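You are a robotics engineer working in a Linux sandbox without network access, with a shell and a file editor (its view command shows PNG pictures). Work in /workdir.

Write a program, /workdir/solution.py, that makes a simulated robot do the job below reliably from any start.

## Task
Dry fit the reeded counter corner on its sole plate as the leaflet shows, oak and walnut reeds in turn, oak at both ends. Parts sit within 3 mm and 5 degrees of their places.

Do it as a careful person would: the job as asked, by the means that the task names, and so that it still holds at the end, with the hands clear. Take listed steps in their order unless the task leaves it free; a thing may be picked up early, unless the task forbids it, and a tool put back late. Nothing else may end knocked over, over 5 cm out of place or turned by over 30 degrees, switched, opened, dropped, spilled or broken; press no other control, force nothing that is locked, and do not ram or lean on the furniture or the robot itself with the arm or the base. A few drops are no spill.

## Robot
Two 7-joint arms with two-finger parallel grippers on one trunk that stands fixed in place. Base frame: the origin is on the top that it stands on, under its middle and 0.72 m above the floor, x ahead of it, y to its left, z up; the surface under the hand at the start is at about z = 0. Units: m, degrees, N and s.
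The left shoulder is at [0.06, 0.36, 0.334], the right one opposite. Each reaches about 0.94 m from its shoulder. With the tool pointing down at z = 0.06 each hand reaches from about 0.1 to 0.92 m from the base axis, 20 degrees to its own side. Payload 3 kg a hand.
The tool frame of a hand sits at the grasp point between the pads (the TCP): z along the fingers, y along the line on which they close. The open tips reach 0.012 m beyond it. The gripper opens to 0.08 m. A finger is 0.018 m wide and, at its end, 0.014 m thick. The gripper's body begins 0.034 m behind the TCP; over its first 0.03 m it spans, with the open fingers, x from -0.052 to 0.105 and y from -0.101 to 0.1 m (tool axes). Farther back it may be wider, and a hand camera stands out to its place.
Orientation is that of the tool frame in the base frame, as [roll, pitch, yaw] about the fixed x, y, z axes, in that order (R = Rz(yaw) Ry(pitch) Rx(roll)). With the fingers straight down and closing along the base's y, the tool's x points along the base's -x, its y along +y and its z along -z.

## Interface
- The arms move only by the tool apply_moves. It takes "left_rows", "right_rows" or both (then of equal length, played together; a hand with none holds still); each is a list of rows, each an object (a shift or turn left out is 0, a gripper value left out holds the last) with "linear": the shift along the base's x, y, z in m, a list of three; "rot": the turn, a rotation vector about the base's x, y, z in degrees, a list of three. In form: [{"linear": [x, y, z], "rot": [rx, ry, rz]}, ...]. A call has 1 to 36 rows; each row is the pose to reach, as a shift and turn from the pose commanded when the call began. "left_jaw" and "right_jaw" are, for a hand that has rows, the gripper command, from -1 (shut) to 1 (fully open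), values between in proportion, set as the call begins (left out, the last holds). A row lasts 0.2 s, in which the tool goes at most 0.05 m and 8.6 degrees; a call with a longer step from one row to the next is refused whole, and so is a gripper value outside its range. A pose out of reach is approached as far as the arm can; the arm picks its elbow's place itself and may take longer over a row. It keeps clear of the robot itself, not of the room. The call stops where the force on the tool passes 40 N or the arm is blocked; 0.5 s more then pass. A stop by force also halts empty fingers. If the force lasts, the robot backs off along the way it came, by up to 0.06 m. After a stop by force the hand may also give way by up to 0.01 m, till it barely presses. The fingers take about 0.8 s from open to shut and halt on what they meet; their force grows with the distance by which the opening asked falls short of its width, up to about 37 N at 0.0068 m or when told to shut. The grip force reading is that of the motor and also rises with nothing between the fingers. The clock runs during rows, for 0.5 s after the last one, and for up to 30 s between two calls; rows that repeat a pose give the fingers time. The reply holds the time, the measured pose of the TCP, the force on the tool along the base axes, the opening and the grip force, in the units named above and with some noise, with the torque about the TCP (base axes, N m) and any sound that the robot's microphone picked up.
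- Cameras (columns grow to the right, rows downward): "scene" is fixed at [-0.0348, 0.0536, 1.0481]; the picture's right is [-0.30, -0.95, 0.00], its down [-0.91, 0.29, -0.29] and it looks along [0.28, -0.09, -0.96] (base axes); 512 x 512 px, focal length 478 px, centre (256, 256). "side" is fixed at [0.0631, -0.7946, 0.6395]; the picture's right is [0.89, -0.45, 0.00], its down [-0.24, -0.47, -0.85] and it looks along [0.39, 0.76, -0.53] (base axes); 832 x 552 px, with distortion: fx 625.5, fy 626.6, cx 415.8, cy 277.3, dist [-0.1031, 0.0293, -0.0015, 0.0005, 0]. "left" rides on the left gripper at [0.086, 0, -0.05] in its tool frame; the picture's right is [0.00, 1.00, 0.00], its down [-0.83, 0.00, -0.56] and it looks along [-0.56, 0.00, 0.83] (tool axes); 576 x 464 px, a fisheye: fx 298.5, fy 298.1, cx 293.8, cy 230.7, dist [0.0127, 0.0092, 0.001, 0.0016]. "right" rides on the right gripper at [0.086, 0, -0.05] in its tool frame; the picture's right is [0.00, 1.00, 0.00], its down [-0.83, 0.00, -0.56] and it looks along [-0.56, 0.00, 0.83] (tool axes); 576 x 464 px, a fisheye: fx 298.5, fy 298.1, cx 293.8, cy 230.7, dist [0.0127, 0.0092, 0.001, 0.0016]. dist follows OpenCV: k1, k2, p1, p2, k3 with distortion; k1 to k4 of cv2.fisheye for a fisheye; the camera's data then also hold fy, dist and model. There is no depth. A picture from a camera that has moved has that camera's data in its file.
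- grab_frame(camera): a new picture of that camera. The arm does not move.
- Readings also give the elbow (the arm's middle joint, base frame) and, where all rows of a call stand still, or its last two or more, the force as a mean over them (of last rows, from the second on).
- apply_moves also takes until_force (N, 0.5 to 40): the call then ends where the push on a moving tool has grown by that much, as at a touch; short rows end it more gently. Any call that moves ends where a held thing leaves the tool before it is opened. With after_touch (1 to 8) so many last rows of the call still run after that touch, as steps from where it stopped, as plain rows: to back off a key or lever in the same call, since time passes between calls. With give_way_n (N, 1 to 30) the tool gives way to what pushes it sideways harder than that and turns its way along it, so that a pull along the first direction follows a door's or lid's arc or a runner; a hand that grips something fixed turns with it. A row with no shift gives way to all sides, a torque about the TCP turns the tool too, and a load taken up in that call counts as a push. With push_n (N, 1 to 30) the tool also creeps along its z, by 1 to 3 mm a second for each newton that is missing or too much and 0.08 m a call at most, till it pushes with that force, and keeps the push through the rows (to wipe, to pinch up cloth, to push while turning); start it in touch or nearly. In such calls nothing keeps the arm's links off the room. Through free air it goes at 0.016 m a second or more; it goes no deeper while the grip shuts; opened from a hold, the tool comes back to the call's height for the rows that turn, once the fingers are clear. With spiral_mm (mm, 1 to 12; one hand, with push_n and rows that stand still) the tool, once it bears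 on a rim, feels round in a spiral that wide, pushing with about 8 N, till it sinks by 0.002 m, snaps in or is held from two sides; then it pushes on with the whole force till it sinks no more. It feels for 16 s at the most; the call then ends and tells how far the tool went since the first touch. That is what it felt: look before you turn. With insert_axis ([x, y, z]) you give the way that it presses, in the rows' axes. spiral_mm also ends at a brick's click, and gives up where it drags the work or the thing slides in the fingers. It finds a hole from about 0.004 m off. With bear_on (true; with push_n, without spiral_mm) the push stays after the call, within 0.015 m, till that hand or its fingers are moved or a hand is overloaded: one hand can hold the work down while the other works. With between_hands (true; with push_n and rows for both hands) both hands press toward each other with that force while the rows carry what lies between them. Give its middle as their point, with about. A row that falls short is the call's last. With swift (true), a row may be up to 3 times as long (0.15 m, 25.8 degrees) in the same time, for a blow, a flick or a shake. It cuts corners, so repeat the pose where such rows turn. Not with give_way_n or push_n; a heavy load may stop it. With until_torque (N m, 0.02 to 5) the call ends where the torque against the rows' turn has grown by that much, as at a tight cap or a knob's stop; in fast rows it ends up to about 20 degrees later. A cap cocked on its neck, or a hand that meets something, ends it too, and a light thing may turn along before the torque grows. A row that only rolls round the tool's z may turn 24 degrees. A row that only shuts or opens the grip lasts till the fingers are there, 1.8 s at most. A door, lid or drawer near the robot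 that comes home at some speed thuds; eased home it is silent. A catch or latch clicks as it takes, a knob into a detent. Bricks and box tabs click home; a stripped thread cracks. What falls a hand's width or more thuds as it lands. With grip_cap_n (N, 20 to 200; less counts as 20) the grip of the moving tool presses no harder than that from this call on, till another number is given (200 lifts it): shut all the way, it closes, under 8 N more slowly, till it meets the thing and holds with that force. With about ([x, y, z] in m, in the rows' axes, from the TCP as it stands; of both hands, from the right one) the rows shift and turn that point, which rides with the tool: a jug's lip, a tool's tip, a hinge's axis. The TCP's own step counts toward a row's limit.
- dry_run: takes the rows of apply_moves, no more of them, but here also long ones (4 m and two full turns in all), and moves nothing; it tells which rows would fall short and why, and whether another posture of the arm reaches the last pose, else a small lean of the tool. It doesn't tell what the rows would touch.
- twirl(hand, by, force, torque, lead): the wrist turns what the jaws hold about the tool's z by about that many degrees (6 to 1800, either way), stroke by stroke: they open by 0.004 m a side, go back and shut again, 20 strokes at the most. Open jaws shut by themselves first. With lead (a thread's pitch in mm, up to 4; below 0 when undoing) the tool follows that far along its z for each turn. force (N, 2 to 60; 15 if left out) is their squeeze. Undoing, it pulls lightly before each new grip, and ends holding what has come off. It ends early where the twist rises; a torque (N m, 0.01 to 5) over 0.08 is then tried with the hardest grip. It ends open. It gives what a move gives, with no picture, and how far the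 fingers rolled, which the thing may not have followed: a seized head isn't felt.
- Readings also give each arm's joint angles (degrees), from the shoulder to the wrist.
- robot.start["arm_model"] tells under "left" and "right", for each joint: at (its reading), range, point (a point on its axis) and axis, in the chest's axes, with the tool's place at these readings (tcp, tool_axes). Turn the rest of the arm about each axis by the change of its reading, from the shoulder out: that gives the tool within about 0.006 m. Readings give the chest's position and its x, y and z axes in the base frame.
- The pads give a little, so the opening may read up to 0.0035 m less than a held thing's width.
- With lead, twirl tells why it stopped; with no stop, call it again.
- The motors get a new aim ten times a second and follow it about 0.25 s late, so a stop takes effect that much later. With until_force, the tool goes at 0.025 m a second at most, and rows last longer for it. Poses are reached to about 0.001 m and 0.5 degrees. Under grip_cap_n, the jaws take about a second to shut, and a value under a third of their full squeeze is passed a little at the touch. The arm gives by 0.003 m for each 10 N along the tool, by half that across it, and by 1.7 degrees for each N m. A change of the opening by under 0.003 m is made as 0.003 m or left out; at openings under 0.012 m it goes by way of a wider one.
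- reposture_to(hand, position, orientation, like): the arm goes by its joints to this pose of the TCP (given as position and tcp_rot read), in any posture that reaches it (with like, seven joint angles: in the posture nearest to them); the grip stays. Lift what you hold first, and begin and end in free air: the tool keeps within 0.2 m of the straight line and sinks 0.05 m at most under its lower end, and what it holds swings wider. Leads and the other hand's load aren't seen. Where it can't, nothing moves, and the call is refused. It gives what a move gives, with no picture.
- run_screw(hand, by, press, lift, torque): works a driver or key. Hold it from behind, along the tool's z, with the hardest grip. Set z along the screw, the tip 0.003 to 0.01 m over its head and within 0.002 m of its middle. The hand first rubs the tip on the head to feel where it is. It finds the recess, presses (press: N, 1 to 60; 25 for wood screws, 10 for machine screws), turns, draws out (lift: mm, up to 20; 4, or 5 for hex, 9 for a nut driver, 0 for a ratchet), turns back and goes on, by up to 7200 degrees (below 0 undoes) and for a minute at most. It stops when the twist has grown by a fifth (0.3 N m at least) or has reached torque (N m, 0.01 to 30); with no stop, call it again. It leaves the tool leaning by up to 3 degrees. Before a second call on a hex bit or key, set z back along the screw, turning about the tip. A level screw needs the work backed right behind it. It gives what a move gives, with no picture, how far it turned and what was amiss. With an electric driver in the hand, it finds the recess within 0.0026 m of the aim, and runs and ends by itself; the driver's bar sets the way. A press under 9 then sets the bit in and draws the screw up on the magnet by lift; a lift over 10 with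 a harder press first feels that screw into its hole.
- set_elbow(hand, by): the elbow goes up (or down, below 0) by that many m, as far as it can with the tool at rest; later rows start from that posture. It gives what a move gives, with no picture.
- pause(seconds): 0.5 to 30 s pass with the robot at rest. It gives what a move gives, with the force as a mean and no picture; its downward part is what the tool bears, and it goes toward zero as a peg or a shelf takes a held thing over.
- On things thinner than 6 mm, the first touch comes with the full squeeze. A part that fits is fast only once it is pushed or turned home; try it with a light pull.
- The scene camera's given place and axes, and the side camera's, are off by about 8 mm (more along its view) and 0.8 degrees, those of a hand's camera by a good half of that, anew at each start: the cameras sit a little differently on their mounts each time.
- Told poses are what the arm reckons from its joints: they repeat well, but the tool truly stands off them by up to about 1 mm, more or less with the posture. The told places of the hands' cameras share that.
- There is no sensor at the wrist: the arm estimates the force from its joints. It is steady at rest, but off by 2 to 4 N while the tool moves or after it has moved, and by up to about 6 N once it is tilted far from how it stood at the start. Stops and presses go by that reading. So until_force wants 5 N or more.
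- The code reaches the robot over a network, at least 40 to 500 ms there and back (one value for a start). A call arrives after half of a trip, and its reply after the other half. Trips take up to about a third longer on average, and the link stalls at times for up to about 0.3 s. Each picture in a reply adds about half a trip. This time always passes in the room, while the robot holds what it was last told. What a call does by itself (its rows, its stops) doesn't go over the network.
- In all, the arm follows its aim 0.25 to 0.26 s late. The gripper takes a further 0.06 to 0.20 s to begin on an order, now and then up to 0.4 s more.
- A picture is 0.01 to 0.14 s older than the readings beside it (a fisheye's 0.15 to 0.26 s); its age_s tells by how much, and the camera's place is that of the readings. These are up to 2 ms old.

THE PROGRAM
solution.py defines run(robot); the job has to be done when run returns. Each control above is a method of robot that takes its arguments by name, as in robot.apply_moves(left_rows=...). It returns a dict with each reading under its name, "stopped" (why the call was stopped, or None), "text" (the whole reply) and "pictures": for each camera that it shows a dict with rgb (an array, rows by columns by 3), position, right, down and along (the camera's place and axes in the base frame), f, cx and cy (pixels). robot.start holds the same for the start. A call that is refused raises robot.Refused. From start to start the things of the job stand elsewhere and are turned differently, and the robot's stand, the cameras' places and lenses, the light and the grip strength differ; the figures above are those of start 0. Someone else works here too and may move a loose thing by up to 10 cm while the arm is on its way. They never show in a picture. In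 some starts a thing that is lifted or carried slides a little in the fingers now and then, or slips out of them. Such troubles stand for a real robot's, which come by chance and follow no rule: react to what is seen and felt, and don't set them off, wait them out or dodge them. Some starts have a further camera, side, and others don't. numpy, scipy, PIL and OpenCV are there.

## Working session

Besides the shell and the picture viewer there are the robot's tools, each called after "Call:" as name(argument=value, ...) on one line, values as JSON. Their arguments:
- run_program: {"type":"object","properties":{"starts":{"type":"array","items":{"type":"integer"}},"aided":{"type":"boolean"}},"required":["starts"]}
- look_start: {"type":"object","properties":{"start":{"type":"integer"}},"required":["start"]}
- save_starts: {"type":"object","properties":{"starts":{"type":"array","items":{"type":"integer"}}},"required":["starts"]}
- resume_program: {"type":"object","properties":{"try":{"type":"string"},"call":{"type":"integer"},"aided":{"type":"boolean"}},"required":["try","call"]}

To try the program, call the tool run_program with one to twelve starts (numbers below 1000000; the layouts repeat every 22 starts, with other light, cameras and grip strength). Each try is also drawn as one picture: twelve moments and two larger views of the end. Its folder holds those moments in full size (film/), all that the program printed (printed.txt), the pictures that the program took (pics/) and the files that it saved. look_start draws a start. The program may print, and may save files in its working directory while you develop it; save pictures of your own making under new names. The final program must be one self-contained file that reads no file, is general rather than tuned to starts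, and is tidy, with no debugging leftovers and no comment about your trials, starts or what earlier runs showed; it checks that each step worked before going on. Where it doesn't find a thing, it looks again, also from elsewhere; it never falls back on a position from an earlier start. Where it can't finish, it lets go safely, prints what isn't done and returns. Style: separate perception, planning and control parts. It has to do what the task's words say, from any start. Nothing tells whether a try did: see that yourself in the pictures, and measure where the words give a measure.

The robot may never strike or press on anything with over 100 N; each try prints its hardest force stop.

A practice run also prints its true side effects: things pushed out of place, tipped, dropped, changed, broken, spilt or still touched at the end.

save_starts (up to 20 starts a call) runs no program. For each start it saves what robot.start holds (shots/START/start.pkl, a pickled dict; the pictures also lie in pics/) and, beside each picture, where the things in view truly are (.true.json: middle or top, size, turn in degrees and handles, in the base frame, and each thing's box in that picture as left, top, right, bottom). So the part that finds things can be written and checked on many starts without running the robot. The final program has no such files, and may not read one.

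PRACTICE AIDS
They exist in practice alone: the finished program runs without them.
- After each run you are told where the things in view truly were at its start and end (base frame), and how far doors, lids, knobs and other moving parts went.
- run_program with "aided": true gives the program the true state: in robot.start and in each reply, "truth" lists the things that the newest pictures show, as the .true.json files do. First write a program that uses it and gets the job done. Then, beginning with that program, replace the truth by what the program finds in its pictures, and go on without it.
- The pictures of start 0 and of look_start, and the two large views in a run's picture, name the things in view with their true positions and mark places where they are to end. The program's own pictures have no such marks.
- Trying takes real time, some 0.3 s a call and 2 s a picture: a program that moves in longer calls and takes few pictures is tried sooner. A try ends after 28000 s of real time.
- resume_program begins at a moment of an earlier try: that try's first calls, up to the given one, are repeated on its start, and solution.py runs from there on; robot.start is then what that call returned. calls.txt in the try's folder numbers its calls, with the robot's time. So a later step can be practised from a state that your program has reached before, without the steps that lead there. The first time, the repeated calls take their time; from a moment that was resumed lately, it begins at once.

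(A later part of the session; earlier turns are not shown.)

```bash
cd /workdir && cat src/30_search.py src/35_room.py
```

```text
# =============================================================================
# Perception: finding things
# =============================================================================

class Evidence:
    """For each cell of a block of space, how well the views agree that a material not yet accounted for fills it."""

    def __init__(self, depths, known, material, low, high, step):
        self.low, self.step, self.known = low, step, known
        self.maps = [(view, depth, *self._ballot(view, depth, material)) for view, depth in depths.items()]
        self.values = np.zeros(np.ceil((high - low) / step).astype(int) + 2, np.float32)
        self.strides = np.array(self.values.strides) // self.values.itemsize
        coarse = np.zeros(self.values.shape, bool)
        coarse[::2, ::2, ::2] = True
        self._fill(coarse)
        self._fill(maximum_filter(self.values > 0.2, 3) & ~coarse)

    @staticmethod
    def _ballot(view, depth, material):
        """Each pixel's vote and its weight, which is low where another thing may be the cause of what it shows."""
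        colours = view.image[::2, ::2]
        like = view.likeness(material, colours)
        tall = np.max([view.likeness(other, colours) for other in ("oak", "walnut", "plywood")], 0)
        return like, like * np.where(np.isfinite(depth), 0.4, 1.0) + (1 - like) * (1 - 0.7 * tall)

    def _fill(self, chosen):
        cells = np.argwhere(chosen)
        cells = cells[cells[:, 2] * self.step + self.low[2] > 0]
        for some in np.array_split(cells, 1 + len(cells) // 20000):
            points = some * self.step + self.low
            values = self._poll(points)
            likely = np.flatnonzero(values > 0.1)
            near = self.known[self.known.distances(points[likely[::16]]).min(0, initial=1.0) < 0.04]
            values[likely] *= near.distances(points[likely]).min(1, initial=1.0) > 3 * MM
            self.values[tuple(some.T)] = values

    def _poll(self, points):
        votes, voters = np.zeros(len(points)), np.full(len(points), 0.4)
        for view, depth, likes, weights in self.maps:
            index = np.flatnonzero(voters - 4 * votes < 2.0)
            pixels = view.project(points[index])
            inside = view.lens.covers(pixels)
            index, (column, row) = index[inside], np.rint(pixels[inside] / 2).astype(int).T
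            away = length(points[index] - view.eye)
            weight = weights[row, column] * np.minimum(1.0, (0.45 / away) ** 2) * (depth[row, column] > away - 4 * MM)
            votes[index] += weight * likes[row, column]
            voters[index] += weight
        return votes / voters

    def seeds(self, height, border, stride):
        """The cells at a height, and not within a border, where the material may well be."""
        level, rim = round((height - self.low[2]) / self.step), int(border / self.step) + 1
        cells = rim + stride * np.argwhere(self.values[rim:-rim:stride, rim:-rim:stride, level] > 0.3)
        return np.c_[cells, np.full(len(cells), level)]

    def about(self, cells, offsets):
        """The mean evidence at the offsets from each of the cells."""
        index = (cells @ self.strides)[:, None] + np.rint(offsets / self.step).astype(int) @ self.strides
        return self.values.take(index, mode="clip").mean(1)


def plain_attitudes(shape):
    """The ways in which a thing may rest on the bench at the origin."""
    width, thickness, height = shape.size
    if shape not in BARS:
        limit = 180 if shape in ARCS else 40 if shape is LEAFLET else 90
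        return [turn("z", a) for a in range(-limit, limit, 4)]
    headings, rolls = ((0,), (0,)) if shape.round else (range(0, 180, 15), (0, 90))
    return ([shift(z=height / 2 + RACK_FLOOR * (shape in REEDS)) @ turn("z", a) for a in headings]
            + [shift(z=(width if roll else thickness) / 2) @ turn("z", a) @ turn("x", 90) @ turn("z", roll)
               for roll in rolls for a in range(0, 180, 10)])


def awkward_attitudes(shape):
    """The ways in which a thing may lie on others or lean against them."""
    _, thickness, height = shape.size
    if shape in ARCS:
        return [shift(z=z * MM) @ turn("z", a) @ shift(STUD_RADIUS) @ turn("y", pitch) @ turn("x", roll)
                @ shift(-STUD_RADIUS)
                for z, tilts in ((12, ((6, 0), (-6, 0), (0, 15), (0, -15))), (26, ((0, 0), (12, 0), (-12, 0))),
                                 (55, ((24, 0), (-24, 0))), (110, ((0, 0),)))
                for roll, pitch in tilts for a in range(0, 360, 6)]
    return [shift(z=z) @ turn("z", a) @ turn("x", 90 - slope) @ turn("z", roll)
            for z in np.arange(thickness / 2 + 7 * MM, 0.135, 7 * MM) for slope in (0, 15, 30, 45, 60, 75, 90)
            for roll in ((0,) if shape.round else (0, 90)) for a in range(0, 360 if 0 < slope < 90 else 180, 12)
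            if z > 0.45 * height * np.sin(np.radians(slope))]


def guesses(depths, known, shape, attitudes, region):
    """Poses, the likeliest first, at which a shape covers its material and is not surrounded by it."""
    heights = np.array([carry(attitude, np.r_[shape.skin, shape.halo])[:, 2] for attitude in attitudes])
    border = length(shape.halo - shape.skin[0]).max()
    low, high = np.array(region[0::2]), np.array(region[1::2])
    evidence = Evidence(depths, known, shape.material, np.r_[low - border, heights.min()],
                        np.r_[high + border, heights.max()], 3 * MM if shape in BARS + ARCS else 8 * MM)
    outward = unit(shape.halo - shape.skin[length(shape.halo[:, None] - shape.skin).argmin(1)])
    seeds, frames, scores = {}, [], []
    for attitude in attitudes:
        skin, halo = carry(attitude, shape.skin), carry(attitude, shape.halo[outward @ attitude[2, :3] > -0.5])
        level = round(skin[0, 2], 3)
        if level not in seeds:
            seeds[level] = evidence.seeds(level, border, 1 if shape in BARS else 2)
        cover = evidence.about(seeds[level], skin - skin[0])
        cells, cover = seeds[level][cover > 0.3], cover[cover > 0.3]
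        score = cover - 0.6 * evidence.about(cells, halo - skin[0])
        for k in np.argsort(-score)[:max(10, 6000 // len(attitudes))]:
            frames.append(pose((cells[k] * evidence.step + evidence.low - skin[0]) * (1, 1, 0)) @ attitude)
            scores.append(score[k])
    return [frames[k] for k in np.argsort(scores)[::-1] if scores[k] > 0.15]


def mismatch(one, other):
    """How far two things of one shape are from filling the same room."""
    points, others = carry(one.pose, one.shape.skin), carry(other.pose, other.shape.skin)
    return length(points[:, None] - others).min(1).max()


def telling_views(views, thing, blockers, count=6):
    """The views that show a thing best: near and little hidden."""
    skin = carry(thing.pose, thing.shape.skin)
    worth = np.array([view.sees(skin, blockers).mean() ** 2 / length(thing.middle - view.eye) for view in views])
    return [views[k] for k in np.argsort(-worth)[:count] if worth[k] > 0.15 * worth.max()]


def colour_match(views, material, points, blockers):
    """How much those of the points that the views show look like a material."""
    likes = [view.likeness(material, view.colours(points[view.sees(points, blockers)])) for view in views]
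    return sum(like.sum() for like in likes) / max(1, sum(len(like) for like in likes))


def set_down(thing, others):
    """A thing that all but rests flat on the bench or on a rack's floor is made to do so."""
    axes = thing.pose[:3, :3].T
    if thing.shape.round and thing.lying:
        start, end = axes[2], unit(axes[2] * (1, 1, 0))
    else:
        start = axes[np.abs(axes[:, 2]).argmax()]
        end = UP * np.sign(start[2])
    flat = thing.at(tipped(thing.pose, thing.middle, start, end))
    foot = flat.boxes.lowest().min()
    below = thing.middle[None] * (1, 1, 0) + 2 * MM * UP
    bearers = [other.shape for other in others if other.boxes.distances(below).min() == 0]
    floor = RACK_FLOOR if bearers else 0.0
    if start @ end < np.cos(np.radians(3.5)) or abs(foot - floor) > 7 * MM or set(bearers) - {RACK}:
        return thing
    return flat.at(raised(flat.pose, floor - foot))


def examine(views, thing, others, doubt):
    """Fit a thing to several views: as it rests where that explains them, or else in any pose."""
    blockers, thing = boxes_of(others), set_down(thing, others)
    views = telling_views(views, thing, blockers)
    fit = fit_pose(views, thing, blockers, resting(doubt, 12), doubt)
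    if thing.shape in LOOSE and len(views) > 1 and 0.3 < fit.support < 0.93:
        free = fit_pose(views, thing.at(fit.pose), blockers, (6 * MM,) * 3 + (10,) * 3, doubt)
        free = fit_pose(views, thing.at(free.pose), blockers, (3 * MM,) * 3 + (5,) * 3, doubt / 2)
        if free.support > fit.support + 0.05 and thing.at(free.pose).boxes.lowest().min() > -4 * MM:
            fit = replace(free, pose=set_down(thing.at(free.pose), others).pose)
    colour = colour_match(views, thing.shape.material, carry(fit.pose, thing.shape.skin), blockers)
    return Fit(fit.pose, fit.support * ramp(colour, 0.15, 0.6), fit.count)


def least_support(shape):
    """The share of its edges that must be borne out for a thing to count as seen."""
    return 0.6 if shape in BARS else 0.25 if shape is LEAFLET else 0.45


def is_gone(views, thing, others):
    """Whether views that would show a thing well don't bear it out."""
    skin, blockers = carry(thing.pose, thing.shape.skin), boxes_of(others)
    views = [view for view in views if view.sees(skin, blockers).mean() > 0.7 and length(thing.middle - view.eye) < 0.55]
    return len(views) > 1 and not examine(views, thing, others, 4 * MM).holds(0.45)


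def is_there(views, thing, others):
    """Whether views bear a thing out just where it is supposed to be."""
    fit = examine(views, thing, others, 3 * MM)
    return fit.holds(least_support(thing.shape)) and mismatch(thing, thing.at(fit.pose)) < 2.5 * MM


def overlaps(thing, others):
    """Whether a thing takes room that one of the others has; holes aside."""
    solid = [other for other in others if not (thing.shape in BARS and lean_of(thing.pose) < 10
                                               and other.shape in ARCS + (RACK,))
             and not (thing.shape in ARCS and other.slot)]
    return thing.boxes.gap(boxes_of(solid)) < -6 * MM


class Search:
    """Finds things in a set of views; what is known already is taken to hide and to explain what lies there."""

    def __init__(self, views, known):
        self.views, self.known = views, list(known)
        self.depths = {view: view.depths(view.robot + boxes_of(known)) for view in views}

    def _accept(self, thing):
        self.known.append(thing)
        for view, depth in self.depths.items():
            np.minimum(depth, view.depths(thing.boxes), out=depth)

    def _candidates(self, shape, attitudes, region, count):
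        """Things of a shape that might be there, a few for each place and no two of them alike."""
        chosen, middles, apart = [], np.zeros((0, 3)), 7 * MM if shape in BARS + ARCS else 16 * MM
        for frame in guesses(self.depths, boxes_of(self.known), shape, attitudes, region):
            thing, middle = Thing(shape, frame), carry(frame, shape.skin.mean(0))
            near = np.flatnonzero(length(middles - middle) < max(shape.size[0], 20 * MM))
            if len(near) < 3 and all(mismatch(thing, chosen[k]) > apart for k in near):
                chosen, middles = chosen + [thing], np.r_[middles, [middle]]
                yield thing
            if len(chosen) == count:
                return

    def _round(self, shape, attitudes, region, wanted, support):
        rated = []
        for thing in self._candidates(shape, attitudes, region, 3 * wanted + 30):
            sure = [other for rating, other in rated if rating > 0.8]
            if len(sure) == wanted:
                break
            if not overlaps(thing, self.known + sure):
                fit = examine(self.views, thing, self.known, 7 * MM if shape in BARS else 12 * MM)
                if fit.holds(support):
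                    rated.append((fit.support, thing.at(fit.pose)))
        found = []
        for _, thing in sorted(rated, key=lambda pair: -pair[0]):
            if len(found) < wanted and not overlaps(thing, self.known):
                self._accept(thing)
                found.append(thing)
        return found

    def find(self, shape, wanted, region, awkward=False):
        """Up to so many things of a shape within (x0, x1, y0, y1)."""
        attitudes = awkward_attitudes(shape) if awkward else plain_attitudes(shape)
        found = []
        while len(found) < wanted:
            more = self._round(shape, attitudes, region, wanted - len(found), least_support(shape))
            if not more:
                break
            found += more
        return found

    def rough_plate(self, region):
        """The sole plate, before the cameras are calibrated: the bored arc that has no dowel holes."""
        unbored = np.array([on_arc(DOWEL_RADIUS, a, PLATE_HEIGHT)[:3, 3] for a in DOWEL_ANGLES])
        best, best_rating = None, 0.35
        for thing in self._candidates(PLATE, plain_attitudes(PLATE), region, 9):
            views = telling_views(self.views, thing, Boxes(), 3)
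            fits = [fit_pose([view], thing, Boxes(), (0.02, 0.02, 0.006, 1, 1, 5), 12 * MM) for view in views]
            rating = sum(fit.support * colour_match([view], "plywood", carry(fit.pose, unbored), Boxes())
                         for view, fit in zip(views, fits)) / 3
            if rating > best_rating:
                best, best_rating = thing.at(fit_pose(views, thing, Boxes(), resting(0.02, 5), 12 * MM).pose), rating
        return best


# =============================================================================
# Perception: parts in the hand and in their slots
# =============================================================================

def fit_load(view, load):
    """Where a load sits in the tool's frame. Between the pads it can slide, and pivot about the closing line."""
    freedom = (3 * MM, 0.5 * MM, 3 * MM, 0.7, 5, 0.7)

    def from_guess(pivot, across, along):
        guess = load.at(view.tool @ shift(across * MM, 0, along * MM) @ turn("y", pivot) @ load.pose)
        return fit_pose([view], guess, Boxes(), freedom, 4 * MM, view.tool)

    best = from_guess(0, 0, 0)
    if not best.holds(0.8):
        guesses = itertools.product((0, 5, -5, 10, -10, 16, -16, 24, -24), (0, 5, -5), (0, 6, 12))
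        best = max([best] + [from_guess(*guess) for guess in guesses], key=lambda fit: fit.support * (fit.count > 8))
    return Fit(inverse(view.tool) @ best.pose, best.support, best.count)


def guide_offset(view, guide, blockers):
    """The small motion from where a fixed arc is taken to be to where a view shows it, or None."""
    fit = fit_pose([view], guide, blockers, (2 * MM, 2 * MM, 1.5 * MM, 0.15, 0.15, 0.7), 3 * MM)
    return fit.pose @ inverse(guide.pose) if fit.holds(0.6) and fit.count > 60 else None


def is_seated(view, part, blockers):
    """Whether a view bears out a part in its slot. Of a reed it only shows that it does not stand proud."""
    freedom = (1 * MM, 1 * MM, 3 * MM, 1.5, 1.5, 1.5)
    home, proud = (fit_pose([view], part.at(raised(part.pose, height)), blockers, freedom, 3 * MM)
                   for height in (0.0, min(part.slot.entry, REED_DEPTH)))
    if part.shape in REEDS:
        return not (proud.holds(0.7) and proud.pose[2, 3] - part.pose[2, 3] > 12 * MM)
    return home.holds(max(0.4, proud.support - 0.1)) and mismatch(part, part.at(home.pose)) < 3.5 * MM


# =============================================================================
# Planning: the room
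# =============================================================================

UNSEEN = Boxes.spanning((-150, 1000, -900, 900, 0, 130), (450, 1000, -900, 900, 0, 310))
SIDES = Boxes.spanning((-500, 1500, 880, 1000, 0, 1500), (-500, 1500, -1000, -880, 0, 1500))
BERTHS = {LEAFLET: 6 * MM, CARTON: 3 * MM}


class Room:
    """What stands where, as far as it is known. A thing in a hand is not part of it."""

    def __init__(self, things=(), surveyed=False):
        self.things = list(things)
        self.surveyed = surveyed

    def of(self, shape):
        return [thing for thing in self.things if thing.shape is shape]

    @property
    def plate(self):
        return self.of(PLATE)[0]

    def loose(self):
        return [thing for thing in self.things if thing.shape in LOOSE and not thing.slot]

    def others(self, *things):
        return [thing for thing in self.things if thing not in things]

    def without(self, *things):
        return Room(self.others(*things), self.surveyed)

    def lacking(self, shape):
        return STOCK[shape] - len(self.of(shape))

    def missing(self):
        """How many of the parts are nowhere known to be."""
        return sum(self.lacking(shape) for shape in LOOSE)

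    def bench(self, border=0.0):
        """The bench top as (x0, x1, y0, y1); the sole plate is fixed half way along it."""
        middle = self.plate.middle[1]
        return (-0.1 + border, 0.75 - border, middle - 0.62 + border, middle + 0.62 - border)

    def open_slots(self):
        filled = [thing.slot for thing in self.things]
        return [slot for slot in SLOTS if slot not in filled]

    def next_slots(self):
        """The open slots of the leaflet's present step."""
        slots = self.open_slots()
        return [slot for slot in slots if slot.shape is slots[0].shape]

    def seated(self, slot):
        return Thing(slot.shape, self.plate.pose @ slot.place, slot)

    def admit(self, thing):
        """Add a thing that has been found; if it sits in an open slot, it counts as fitted."""
        seats = [self.seated(slot) for slot in self.open_slots() if slot.shape is thing.shape]
        self.things.append(first(seat for seat in seats if mismatch(thing, seat) < 2.5 * MM) or thing)

    def when_due(self, shape):
        """The room as it will be when the last part of a shape is to be fetched."""
        slots = self.open_slots()
        before = slots[:max(k for k, slot in enumerate(slots) if slot.shape is shape)]
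        used = [thing for thing in self.loose() if thing.shape in {slot.shape for slot in before} - {shape}]
        return Room(self.others(*used) + [self.seated(slot) for slot in before], self.surveyed)

    def obstacles(self):
        """Boxes about everything, with more room about what is known less well."""
        sets = [CAMERA_POST] + [thing.boxes.grown(BERTHS.get(thing.shape, 0.0)) for thing in self.things]
        if self.of(PLATE):
            sets += [BRACKETS.placed(self.plate.pose), SIDES.placed(shift(y=self.plate.middle[1]))]
        if not self.surveyed:
            sets.append(UNSEEN[:1])
        if not self.of(LEAFLET):
            sets.append(UNSEEN[1:].placed(shift(x=0.04 * self.surveyed)))
        return Boxes.joined(sets)
```

```bash
cd /workdir && cat src/40_motion.py src/50_transfer.py
```

```text
# =============================================================================
# Planning: motions of an arm
# =============================================================================

TRAVEL_HEIGHT = 0.15
EASY_POSTURE = 0.7
# The room to keep between the arms: the robot asks for more in a swing than in a straight move.
ARM_BERTH, SWING_BERTH = 22 * MM, 44 * MM
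# How far back the upper arm may lean in a swing.
BACKMOST = np.radians(-48)


def posture_cost(model, postures):
    """Low for postures that are far from the joints' ends and little twisted."""
    cramp = (np.clip(25 - model.margins(postures), 0, None) ** 2).sum(-1) / 250
    return cramp + 0.5 * (postures[..., [2, 4]] ** 2).sum(-1)


def easy_postures(model, tool, limit):
    """The postures for a tool pose that cost less than a limit, the easiest first."""
    postures = model.postures(tool)
    costs = posture_cost(model, postures)
    order = np.argsort(costs)
    postures = postures[order[costs[order] < limit + EASY_POSTURE]]
    postures = postures[model.margins(postures).min(1) > 3]
    return postures[model.own_gap(postures) > 0]


@lru_cache(maxsize=20000)
def rising_tracks(model, tool, rise, limit):
    """A few unlike ways for an arm to take its tool straight up from a pose (given as a flat tuple)."""
    tool, tried, tracks = np.reshape(tool, (4, 4)), [], []
    for joints in easy_postures(model, tool, limit):
        if len(tried) < 5 and all(np.abs(joints - other).max() > 0.3 for other in tried):
            tried.append(joints)
            track = model.follow(joints, [raised(tool, h) for h in np.linspace(0, rise, 3)])
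            if track is not None and model.margins(track).min() > 3 and model.own_gap(track).min() > 0:
                tracks.append(track)
    return tracks


@dataclass
class Reach:
    """A posture to swing to, and how awkward it is."""
    joints: np.ndarray
    cost: float


class Space:
    """The room that one arm has to move in, given the obstacles and where the other arm is."""

    def __init__(self, model, present, obstacles, other_centres, other_radii, barred=()):
        self.model, self.present, self.obstacles, self.barred = model, present, obstacles, barred
        self.other_centres, self.other_radii = other_centres, other_radii

    def _ball_gaps(self, centres, radii):
        """The gaps of balls from the room and from the other arm."""
        points = centres.reshape(-1, 3)
        close = self.obstacles[self.obstacles.distances(points[::3]).min(0) < 0.2]
        room = np.minimum(close.distances(points).min(1, initial=1.0), points[:, 2])
        arm = (length(points[:, None] - self.other_centres) - self.other_radii).min(1)
        return room.reshape(centres.shape[:-1]) - radii, arm.reshape(centres.shape[:-1]) - radii

    def _is_clear(self, track):
        """Whether the links are safely clear along a rising track; the hand is only checked against the robot."""
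        links = self.model.ball_links
        room, arm = self._ball_gaps(self.model.balls(track)[:, links > 1], self.model.ball_radii[links > 1])
        return (room[:, links[links > 1] < 7].min() > 10 * MM and arm.min() > ARM_BERTH
                and arm[-1].min() > SWING_BERTH and track[-1, 1] > BACKMOST)

    def _is_barred(self, tool):
        """Whether the hand has already failed at about this place and turn."""
        steps = [difference(barred, tool) for barred in self.barred]
        return any(length(step[:2]) < 8 * MM and length(step[3:]) < 0.4 for step in steps)

    def travel_gap(self, joints, load):
        """Above zero where the arm, the hand and its load (a thing in the tool's frame) may swing freely."""
        links, tools = self.model.ball_links, self.model.forward(joints)
        centres, radii = self.model.balls(joints)[:, links > 1], self.model.ball_radii[links > 1]
        carried = PALM + fingers(JAW_OPEN)
        if load:
            core = carry(load.pose, load.shape.skin)
            centres = np.concatenate([centres, times(tools[:, None, :3, :3], core) + tools[:, None, :3, 3]], 1)
            radii = np.r_[radii, np.full(len(core), load.shape.size[0] / 2)]
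            carried = carried + load.boxes
        room, arm = self._ball_gaps(centres, radii)
        column = length(centres[:, np.sum(links > 1):, :2] - self.model.shoulder[:2]) - radii[np.sum(links > 1):]
        height = carried.placed(tools).lowest().reshape(len(joints), -1).min(1)
        return np.min([room.min(1) - 15 * MM, arm.min(1) - SWING_BERTH, self.model.own_gap(joints),
                       column.min(1, initial=1.0) - 85 * MM, height - TRAVEL_HEIGHT + 20 * MM,
                       0.3 * (joints[:, 1] - BACKMOST)], 0)

    def _reach(self, track):
        """The reach for the last posture of a track."""
        cost = posture_cost(self.model, track).max() + 0.03 * dot(track[-1] - self.present, track[-1] - self.present)
        return Reach(track[-1], max(0.0, cost - EASY_POSTURE))

    def stand(self, tool, load=None):
        """The best posture for a tool pose in free air, or None."""
        postures = [] if self._is_barred(tool) else easy_postures(self.model, tool, 2.5)[::2]
        clear = postures[self.travel_gap(postures, load) > 0] if len(postures) else []
        return first(self._reach(joints[None]) for joints in clear)

    def descent(self, tool, rise, limit):
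        """The best posture from which the tool can come straight down by `rise` to a pose, or None."""
        if self._is_barred(tool):
            return None
        tracks = rising_tracks(self.model, tuple(tool.round(5).flat), round(rise, 3), 2.5 if limit < 7 else 7.0)
        return first(self._reach(track) for track in tracks if self._is_clear(track))

    def route(self, goal, load, rng, direct=True):
        """Postures through which the arm can swing to the goal in straight lines of its joints, or None."""
        start = self.present
        least = min(0.0, self.travel_gap(np.array([start, goal]), load).min() - 4 * MM)

        def free(a, b):
            return self.travel_gap(np.linspace(a, b, 3 + int(np.abs(b - a).max() / 0.07)), load).min() >= least

        def span(*postures):
            return length(np.diff(postures, axis=0)).sum()

        if direct and free(start, goal):
            return self._split(start, goal)
        outward, inward = [], []
        for spread in (0.15, 0.3, 0.5, 0.8, 1.2):
            vias = start + rng.uniform(-0.1, 1.1, (150, 1)) * (goal - start) + rng.normal(0, spread, (150, 7))
            vias = vias[self.model.margins(vias).min(1) > 8]
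            vias = vias[self.travel_gap(vias, load) > 10 * MM] if len(vias) else vias
            for via in sorted(vias, key=lambda v: span(start, v, goal))[:25]:
                there, onward = free(start, via), free(via, goal)
                if there and onward:
                    return self._split(start, via) + self._split(via, goal)
                outward += [via] * int(there)
                inward += [via] * int(onward)
            for a, b in sorted(itertools.product(outward, inward), key=lambda ab: span(start, *ab, goal))[:40]:
                if free(a, b):
                    return self._split(start, a) + self._split(a, b) + self._split(b, goal)
        return None

    def _split(self, start, end):
        """Cut a swing into pieces in which the tool neither bows out nor sags more than the robot allows."""
        places = self.model.forward(np.linspace(start, end, 13))[:, :3, 3]
        bow = length(places - np.linspace(places[0], places[-1], 13)).max()
        if bow < 0.16 and places[:, 2].min() > places[[0, -1], 2].min() - 0.035:
            return [end]
        return self._split(start, (start + end) / 2) + self._split((start + end) / 2, end)


def viewpoint(target, azimuth, distance, slope=26.0):
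    """The tool pose at which the camera, facing along an azimuth, sees a target `slope` degrees off the vertical."""
    tool = turn("z", azimuth) @ turn("y", 26.0 - slope) @ TOOL_DOWN
    ray = carry(turn("z", azimuth) @ turn("y", -slope), -UP)
    return pose(target - distance * ray - carry(tool, CAMERA_MOUNT[:3, 3])) @ tool


# =============================================================================
# Planning: grips and goals
# =============================================================================

# How far from its end a bar is held, in millimetres, each with its cost.
UPRIGHT_DEPTHS = {STUD: ((22, 0), (14, 0.8), (3, 3)), DOWEL: ((6, 0), (0, 1)),
                  **dict.fromkeys(REEDS, ((12, 0), (2, 1.5)))}
LYING_DEPTHS = {STUD: ((28, 0), (40, 0.7), (51, 1.5), (7, 3), (70, 4)), DOWEL: ((5, 0), (9, 1), (14, 2)),
                **dict.fromkeys(REEDS, ((12, 0), (25, 0.7), (40, 1.5), (55, 2.5), (80, 4)))}
# Ways to come down with open jaws, the roomiest first: the gap to the thing, the berth to others, the cost.
APPROACHES = ((10 * MM, 6 * MM, 0.0), (6 * MM, 4 * MM, 0.6), (4 * MM, 2 * MM, 1.8), (2.5 * MM, 0.7 * MM, 4.5))
PAD_HALF_WIDTH = 9 * MM
SHOULDERS = np.array([[0.06, 0.36], [0.06, -0.36]])


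@dataclass
class Grip:
    """Where the tool takes a thing. `load` is the thing in the tool's frame, its z toward the end that is to be up."""
    tool: np.ndarray
    load: Thing
    width: float
    opening: float = 0.0
    cost: float = 0.0


def pad_reach(degrees):
    """How far the pads stand out from the TCP along a direction that is so many degrees off the fingers'."""
    return FINGER_TIP * abs(np.cos(np.radians(degrees))) + PAD_HALF_WIDTH * abs(np.sin(np.radians(degrees)))


def arc_grips(thing):
    for angle, spin, lean in itertools.product(range(-35, 36, 5), (0, 180), (0, 15, -15, 30, -30)):
        spot = on_arc((ARC_INNER + ARC_OUTER) / 2, angle, 3.5 * MM + pad_reach(lean))
        tool = spot @ turn("z", spin) @ turn("y", lean) @ TOOL_DOWN
        yield Grip(thing.pose @ tool, thing.at(inverse(tool)), ARC_OUTER - ARC_INNER,
                   cost=(angle / 11) ** 2 + abs(lean) / 8 + 2.0 * (tool[2, 0] < -0.1))


def bar_holds(thing, breadth):
    """Offset, depth, lean and cost of the holds on a bar that is so broad across the jaws."""
    if thing.lying:
        for (depth, cost), lean in itertools.product(LYING_DEPTHS[thing.shape], range(-90, 91, 15)):
            offset = np.sign(lean) * max(0.0, pad_reach(90 - lean) + 2.2 * MM - breadth / 2)
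            yield offset, depth * MM, lean, cost + abs(lean) / 45
    else:
        offsets = (0, 3, -3, 5, -5) if thing.shape is DOWEL else (0,)
        for (depth, cost), lean, offset in itertools.product(UPRIGHT_DEPTHS[thing.shape], range(-45, 46, 15), offsets):
            yield offset * MM, depth * MM, lean, cost + abs(lean) / 8 + offset ** 2 / 7


def bar_grips(thing):
    shape = thing.shape
    for frame in (thing.pose, thing.pose @ turn("x", 180)):
        level = np.degrees(np.arctan2(frame[2, 1], frame[2, 0]))
        spins = (0, 90, 180, 270) if not shape.round else (level, level + 180) if thing.lying else range(0, 360, 15)
        for spin in spins if frame[2, 2] > -0.7 else ():
            sideways = not shape.round and spin % 180 > 0
            breadth, width = shape.size[1::-1] if sideways else shape.size[:2]
            for offset, depth, lean, cost in bar_holds(thing, breadth):
                hold = shift(offset, 0, shape.size[2] / 2 - depth) @ turn("y", lean) @ TOOL_DOWN
                tool = frame @ turn("z", spin) @ hold
                if tool[2, 2] < -0.65 and abs(tool[2, 1]) < 0.6:
                    yield Grip(tool, thing.at(inverse(hold) @ turn("z", 90 * sideways)),
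                               TENON_WIDTH if sideways and depth < 8 * MM else width,
                               cost=cost + 1.5 * (sideways and not thing.lying))


def all_grips(thing):
    return list(arc_grips(thing) if thing.shape in ARCS else bar_grips(thing))


def shortfall(tool, load, width, opening, berth, obstacles):
    """How far above a tool pose the hand has to stop, with its jaws on the load as well as open."""
    own = load.boxes.placed(tool)
    return 0.8 * MM + max(PALM.placed(tool).landing(obstacles + own, berth + 3 * MM) + 3 * MM,
                          (fingers(width) + fingers(opening)).placed(tool).landing(obstacles, berth),
                          fingers(opening).placed(tool).landing(own.grown(-0.5 * MM), 0.0))


def hand_with(load):
    return PALM + fingers(JAW_OPEN) + load.boxes


def rise_for(tool, load):
    """How far the tool has to go up for the hand and its load to clear what stands on the bench."""
    return max(30 * MM, TRAVEL_HEIGHT - hand_with(load).placed(tool).lowest().min())


def is_covered(room, thing):
    """Whether something is in the way of lifting a thing straight up."""
    bored = ARCS + (RACK,) if thing.shape in BARS and lean_of(thing.pose) < 10 else ()
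    above = [other for other in room.others(thing) if other.shape not in bored and not other.slot]
    return thing.boxes.grown(-3 * MM).landing(boxes_of(above), 0.0) > 4 * MM


def clear_grips(room, thing, limit):
    """The grips on a thing that the hand has room for and that cost less than a limit, the best first."""
    obstacles = room.without(thing).obstacles()
    grips = [] if is_covered(room, thing) else all_grips(thing)
    queue = sorted((grip.cost, k, 0) for k, grip in enumerate(grips))
    while queue and queue[0][0] < limit:
        cost, k, level = heapq.heappop(queue)
        grip, (gap, berth, _) = grips[k], APPROACHES[level]
        opening = min(JAW_OPEN, grip.width + 2 * gap)
        if shortfall(grip.tool, grip.load, grip.width, opening, berth, obstacles) <= 0:
            yield replace(grip, opening=opening, cost=cost)
        elif level + 1 < len(APPROACHES):
            heapq.heappush(queue, (grip.cost + APPROACHES[level + 1][2], k, level + 1))


def slot_goals(room, load):
    """For each open slot of a load that nothing loose lies over, the part in it in each of its equal turns."""
    shape, clutter = load.shape, boxes_of(room.loose())
    turns = (0,) if shape in ARCS else range(0, 360, 30 if shape.round else 180)
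    for slot in room.next_slots():
        part = room.seated(slot)
        if slot.shape is shape and part.boxes.landing(clutter, 2 * MM) <= 0:
            yield [Thing(shape, part.pose @ turn("z", a), slot) for a in turns]


def bench_goals(room, load, lying=False):
    """For each of the roomiest spots of the bench, the load set down there in many turns."""
    shape, (_, far, right, left) = load.shape, room.bench(0.16)
    obstacles = room.obstacles() + boxes_of(room.seated(slot) for slot in SLOTS)
    spots = lattice(np.arange(0.2, far, 0.02), np.arange(right, left, 0.02), [0.02])
    low, high = (obstacles.distances(spots + z * UP).min(1) for z in (0.0, 0.04))
    ranges = length(spots[:, None, :2] - SHOULDERS)
    merit = (np.minimum(low, 0.12 if shape in ARCS else 0.07) + np.minimum(high, 0.12)
             - 0.7 * np.abs(ranges - ranges.clip(0.3, 0.8)).sum(1) - 0.06 * length(spots - room.plate.middle))
    attitudes = [shift(-STUD_RADIUS) if shape in ARCS else EYE]
    if lying:
        roll = 0 if shape.round or abs(load.pose[1, 1]) > 0.7 else 90
        attitudes = [turn("y", side) @ turn("z", roll) for side in (90, -90)]
    chosen = []
    for spot in spots[np.argsort(-merit)[:300]]:
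        if len(chosen) < 8 and all(length(spot - other) > 0.05 for other in chosen):
            chosen.append(spot)
            goals = [Thing(shape, pose(spot) @ turn("z", a) @ b) for a in range(0, 360, 30) for b in attitudes]
            goals = [goal.at(raised(goal.pose, -goal.boxes.lowest().min())) for goal in goals]
            yield [goal for goal in goals if goal.boxes.landing(obstacles, 22 * MM) < 1 * MM]


def plain_grip(thing):
    """The most upright grip at a thing's middle."""
    return min(all_grips(thing), key=lambda grip: lean_of(grip.tool) + length(grip.tool[:3, 3] - thing.middle) / MM)


def slides(room, thing, plain):
    """Level ways, the shortest first, that bring a thing past the others to where its plain grip has room."""
    obstacles, (near, far, right, left) = room.without(thing).obstacles(), room.bench(0.1)
    rolls = thing.shape in BARS and thing.boxes.corners()[..., 2].max() > 0.9 * thing.shape.size[0]
    bearings = (0, 180) if rolls else range(0, 360, 20)
    turns = (0,) if rolls or thing.shape in ARCS else (0, 30, -30, 60, -60)
    middle = pose(thing.middle) @ turn("z", heading(thing.pose, 2 * (thing.shape in BARS)))
    options = itertools.product(np.arange(0.03, 0.22, 0.02), bearings, turns)
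    for distance, bearing, angle in sorted(options, key=lambda option: option[0] + abs(option[2]) / 1500):
        end = middle @ turn("z", bearing) @ shift(distance) @ turn("z", angle - bearing)
        way = [between(middle, end, share) @ inverse(middle) for share in np.linspace(0, 1, 9)]
        if (near < end[0, 3] < far and right < end[1, 3] < left
                and shortfall(way[-1] @ plain.tool, plain.load, plain.width, JAW_OPEN, 12 * MM, obstacles) <= 0
                and thing.boxes.grown(-2 * MM).placed(way[1:]).gap(obstacles) > 0):
            yield np.array(way)


def presses(thing):
    """Grips that only press on the top of a thing, the fingertips spread along it."""
    spread = 40 * MM if thing.shape in (STUD,) + REEDS else 0.0
    top = np.r_[thing.middle[:2], thing.boxes.corners()[..., 2].max()]
    across = heading(thing.pose, 2) + 90 if thing.shape in BARS else heading(thing.pose)
    for lean, spin in itertools.product((0, 15, -15, 30, -30), (0, 180) if spread else (0, 180, 90, 270)):
        tool = pose(top + pad_reach(lean) * UP) @ turn("z", across + spin) @ turn("y", lean) @ TOOL_DOWN
        tool = pose(-FINGER_TIP * tool[:3, 2] * (1, 1, 0)) @ tool
        yield Grip(tool, thing.at(inverse(tool) @ thing.pose), spread, spread)


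# =============================================================================
# Planning: the next move
# =============================================================================

# Limits to the cost of a move.
EASY, AWKWARD, LAST_RESORT = 4.5, 7.0, 15.0


@dataclass
class Placing:
    """How a load is set down. `goal` is the thing as it is to end up."""
    goal: Thing
    opening: float
    reach: Reach
    cost: float


@dataclass
class Move:
    """A thing is taken and carried to its placing, or else pressed and slid along by the motion `slide`."""
    thing: Thing
    grip: Grip
    hand: str
    reach: Reach
    placing: Placing = None
    slide: np.ndarray = None


class Planner:
    """Chooses which part to move next, by which hand and grip, and where to."""

    def __init__(self, room, space_for):
        self.room, self.space_for = room, space_for
        self.hands = HANDS
        self.within_reach = set()

    def _placing(self, space, room, load, width, goal_sets, limit):
        """The best way to set a load down, within the first set of goals that offers an easy one."""
        best = None
        for goals in goal_sets(room, load):
            options = []
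            for goal in goals:
                tool, drop = goal.pose @ inverse(load.pose), goal.slot.drop if goal.slot else 0.0
                for gap, berth, cost in APPROACHES[1:3] if tool[2, 2] < 0.1 else ():
                    opening = min(JAW_OPEN, width + 2 * gap)
                    short = max(0.0, shortfall(tool, load, width, opening, berth, space.obstacles))
                    if short <= drop:
                        options.append((cost - 0.6 + short / (drop + MM), raised(tool, short), goal, opening))
                        break
            for cost, tool, goal, opening in sorted(options, key=lambda option: option[0]):
                if best and best.cost < cost + 0.1:
                    break
                reach = space.descent(tool, rise_for(tool, load), limit)
                if reach and (not best or cost + reach.cost < best.cost):
                    best = Placing(goal, opening, reach, cost + reach.cost)
            if best and best.cost < 1.5:
                break
        return best

    def _transfer(self, room, thing, goal_sets, limit):
        """The best move that carries a thing to one of the goals for less than a limit."""
        rest = room.without(thing)
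        spaces = {hand: self.space_for(hand, rest.obstacles()) for hand in self.hands}
        best, placings = None, {}
        for grip in clear_grips(room, thing, limit):
            for rank, (hand, space) in enumerate(spaces.items()):
                key, cost = (hand, grip.load.pose.round(4).tobytes()), grip.cost + 0.3 * rank
                if placings.get(key, True) is None or cost + (placings[key].cost if key in placings else 0) >= limit:
                    continue
                reach = space.descent(grip.tool, rise_for(grip.tool, grip.load), limit)
                if reach and key not in placings:
                    placings[key] = self._placing(space, rest, grip.load, grip.width, goal_sets, limit)
                if reach and placings[key] and cost + reach.cost + placings[key].cost < limit:
                    best = Move(thing, grip, hand, reach, placings[key])
                    limit = cost + reach.cost + placings[key].cost - 0.2
            if grip.cost >= limit:
                break
        return best

    def _to_bench(self, thing, limit):
        return (self._transfer(self.room, thing, bench_goals, limit)
                or thing.lying and self._transfer(self.room, thing, partial(bench_goals, lying=True), limit))

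    def _drag(self, thing, limit):
        """A move that slides a thing, lying flat on the bench, out to where it can be taken."""
        flat = lean_of(thing.pose) > 80 if thing.shape in BARS else lean_of(thing.pose) < 5
        if not flat or is_covered(self.room, thing) or thing.boxes.lowest().min() > 5 * MM:
            return None
        obstacles = self.room.without(thing).obstacles()
        spaces = {hand: self.space_for(hand, obstacles) for hand in self.hands}
        plain = plain_grip(thing)
        ways = (way for way in slides(self.room, thing, plain) if any(
            space.descent(way[-1] @ plain.tool @ turn("z", spin), 0.15, 3.0) for space in spaces.values() for spin in (0, 180)))
        for way in itertools.islice(ways, 12):
            for grip, (hand, space) in itertools.product(presses(thing), spaces.items()):
                tools, rise = way @ grip.tool, rise_for(grip.tool, grip.load)
                if (PALM.placed(tools).landing(obstacles, 7 * MM) < -6 * MM
                        and fingers(grip.opening).placed(tools).landing(obstacles, 2 * MM) < -3 * MM):
                    reach, end = space.descent(tools[0], rise, limit), space.descent(tools[-1], rise, limit)
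                    if reach and end and np.abs(reach.joints - end.joints).max() < 1.5:
                        return Move(thing, grip, hand, reach, slide=way[-1])
        return None

    def _unblock(self, thing, limit):
        """A move that takes another loose thing out of a thing's way."""
        others = [other for other in self.room.loose() if other is not thing]
        bare = self.room.without(*others)
        move = self._transfer(bare, thing, slot_goals, limit) or self._transfer(bare, thing, bench_goals, limit)
        if not move:
            return None
        load = move.grip.load
        swept = hand_with(load).placed([move.grip.tool, move.placing.goal.pose @ inverse(load.pose)])
        blockers = [other for other in others if swept.landing(other.boxes, 6 * MM) > 2 * MM]
        return first(self._to_bench(other, limit) or self._drag(other, limit) for other in blockers)

    def _will_be_shut_in(self, thing):
        """Whether the growing corner will leave too little room to take a thing that lies close to it."""
        gap = thing.boxes.gap(self.room.plate.boxes, 0.15)
        if gap >= 0.15 or thing in self.within_reach or thing.shape is self.room.next_slots()[0].shape:
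            return False
        later = self.room.when_due(thing.shape)
        spaces = [self.space_for(hand, later.without(thing).obstacles()) for hand in self.hands]
        if gap > 8 * MM and any(space.descent(grip.tool, rise_for(grip.tool, grip.load), 3.0)
                                for grip in clear_grips(later, thing, 2.5) for space in spaces):
            self.within_reach.add(thing)
        return thing not in self.within_reach

    def _remedy(self, thing, limit, detours):
        """A move that makes a thing easier to take; each detour in a row tries another kind first."""
        remedies = [self._to_bench, self._unblock] + [self._drag] * (limit > AWKWARD)
        return first(remedy(thing, limit) for remedy in (remedies[::-1] if detours % 3 == 2 else remedies))

    def _moves(self, detours):
        """Moves, or None for each that can't be made, in the order of their merit."""
        room = self.room
        for thing, limit in itertools.product(filter(self._will_be_shut_in, room.loose()), (EASY, AWKWARD + 1)):
            yield self._remedy(thing, limit, 0)
        due = [thing for thing in room.loose() if thing.shape is room.next_slots()[0].shape]
        due.sort(key=lambda thing: thing.boxes.gap(room.plate.boxes, 0.6) - thing.lying)
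        for limit in (EASY + detours, AWKWARD + detours, LAST_RESORT):
            for thing in due:
                yield self._transfer(room, thing, slot_goals, limit)
            for thing in due:
                yield self._remedy(thing, limit, detours)

    def next_move(self, busy, detours):
        """The next move, or None. `busy` is the hand at work; after detours, more awkward moves will do."""
        self.hands = sorted(HANDS, key=lambda hand: hand != busy)
        return first(self._moves(detours))

    def placing(self, hand, load, width, to_slot):
        """How to set down what a hand holds, as it holds it: in its slot if that is asked for, else on the bench."""
        space = self.space_for(hand, self.room.obstacles())
        choices = [slot_goals] * to_slot + [bench_goals] + [partial(bench_goals, lying=True)] * (load.shape in BARS)
        return first(self._placing(space, self.room, load, width, goal_sets, limit)
                     for goal_sets in choices for limit in (EASY, LAST_RESORT))
```

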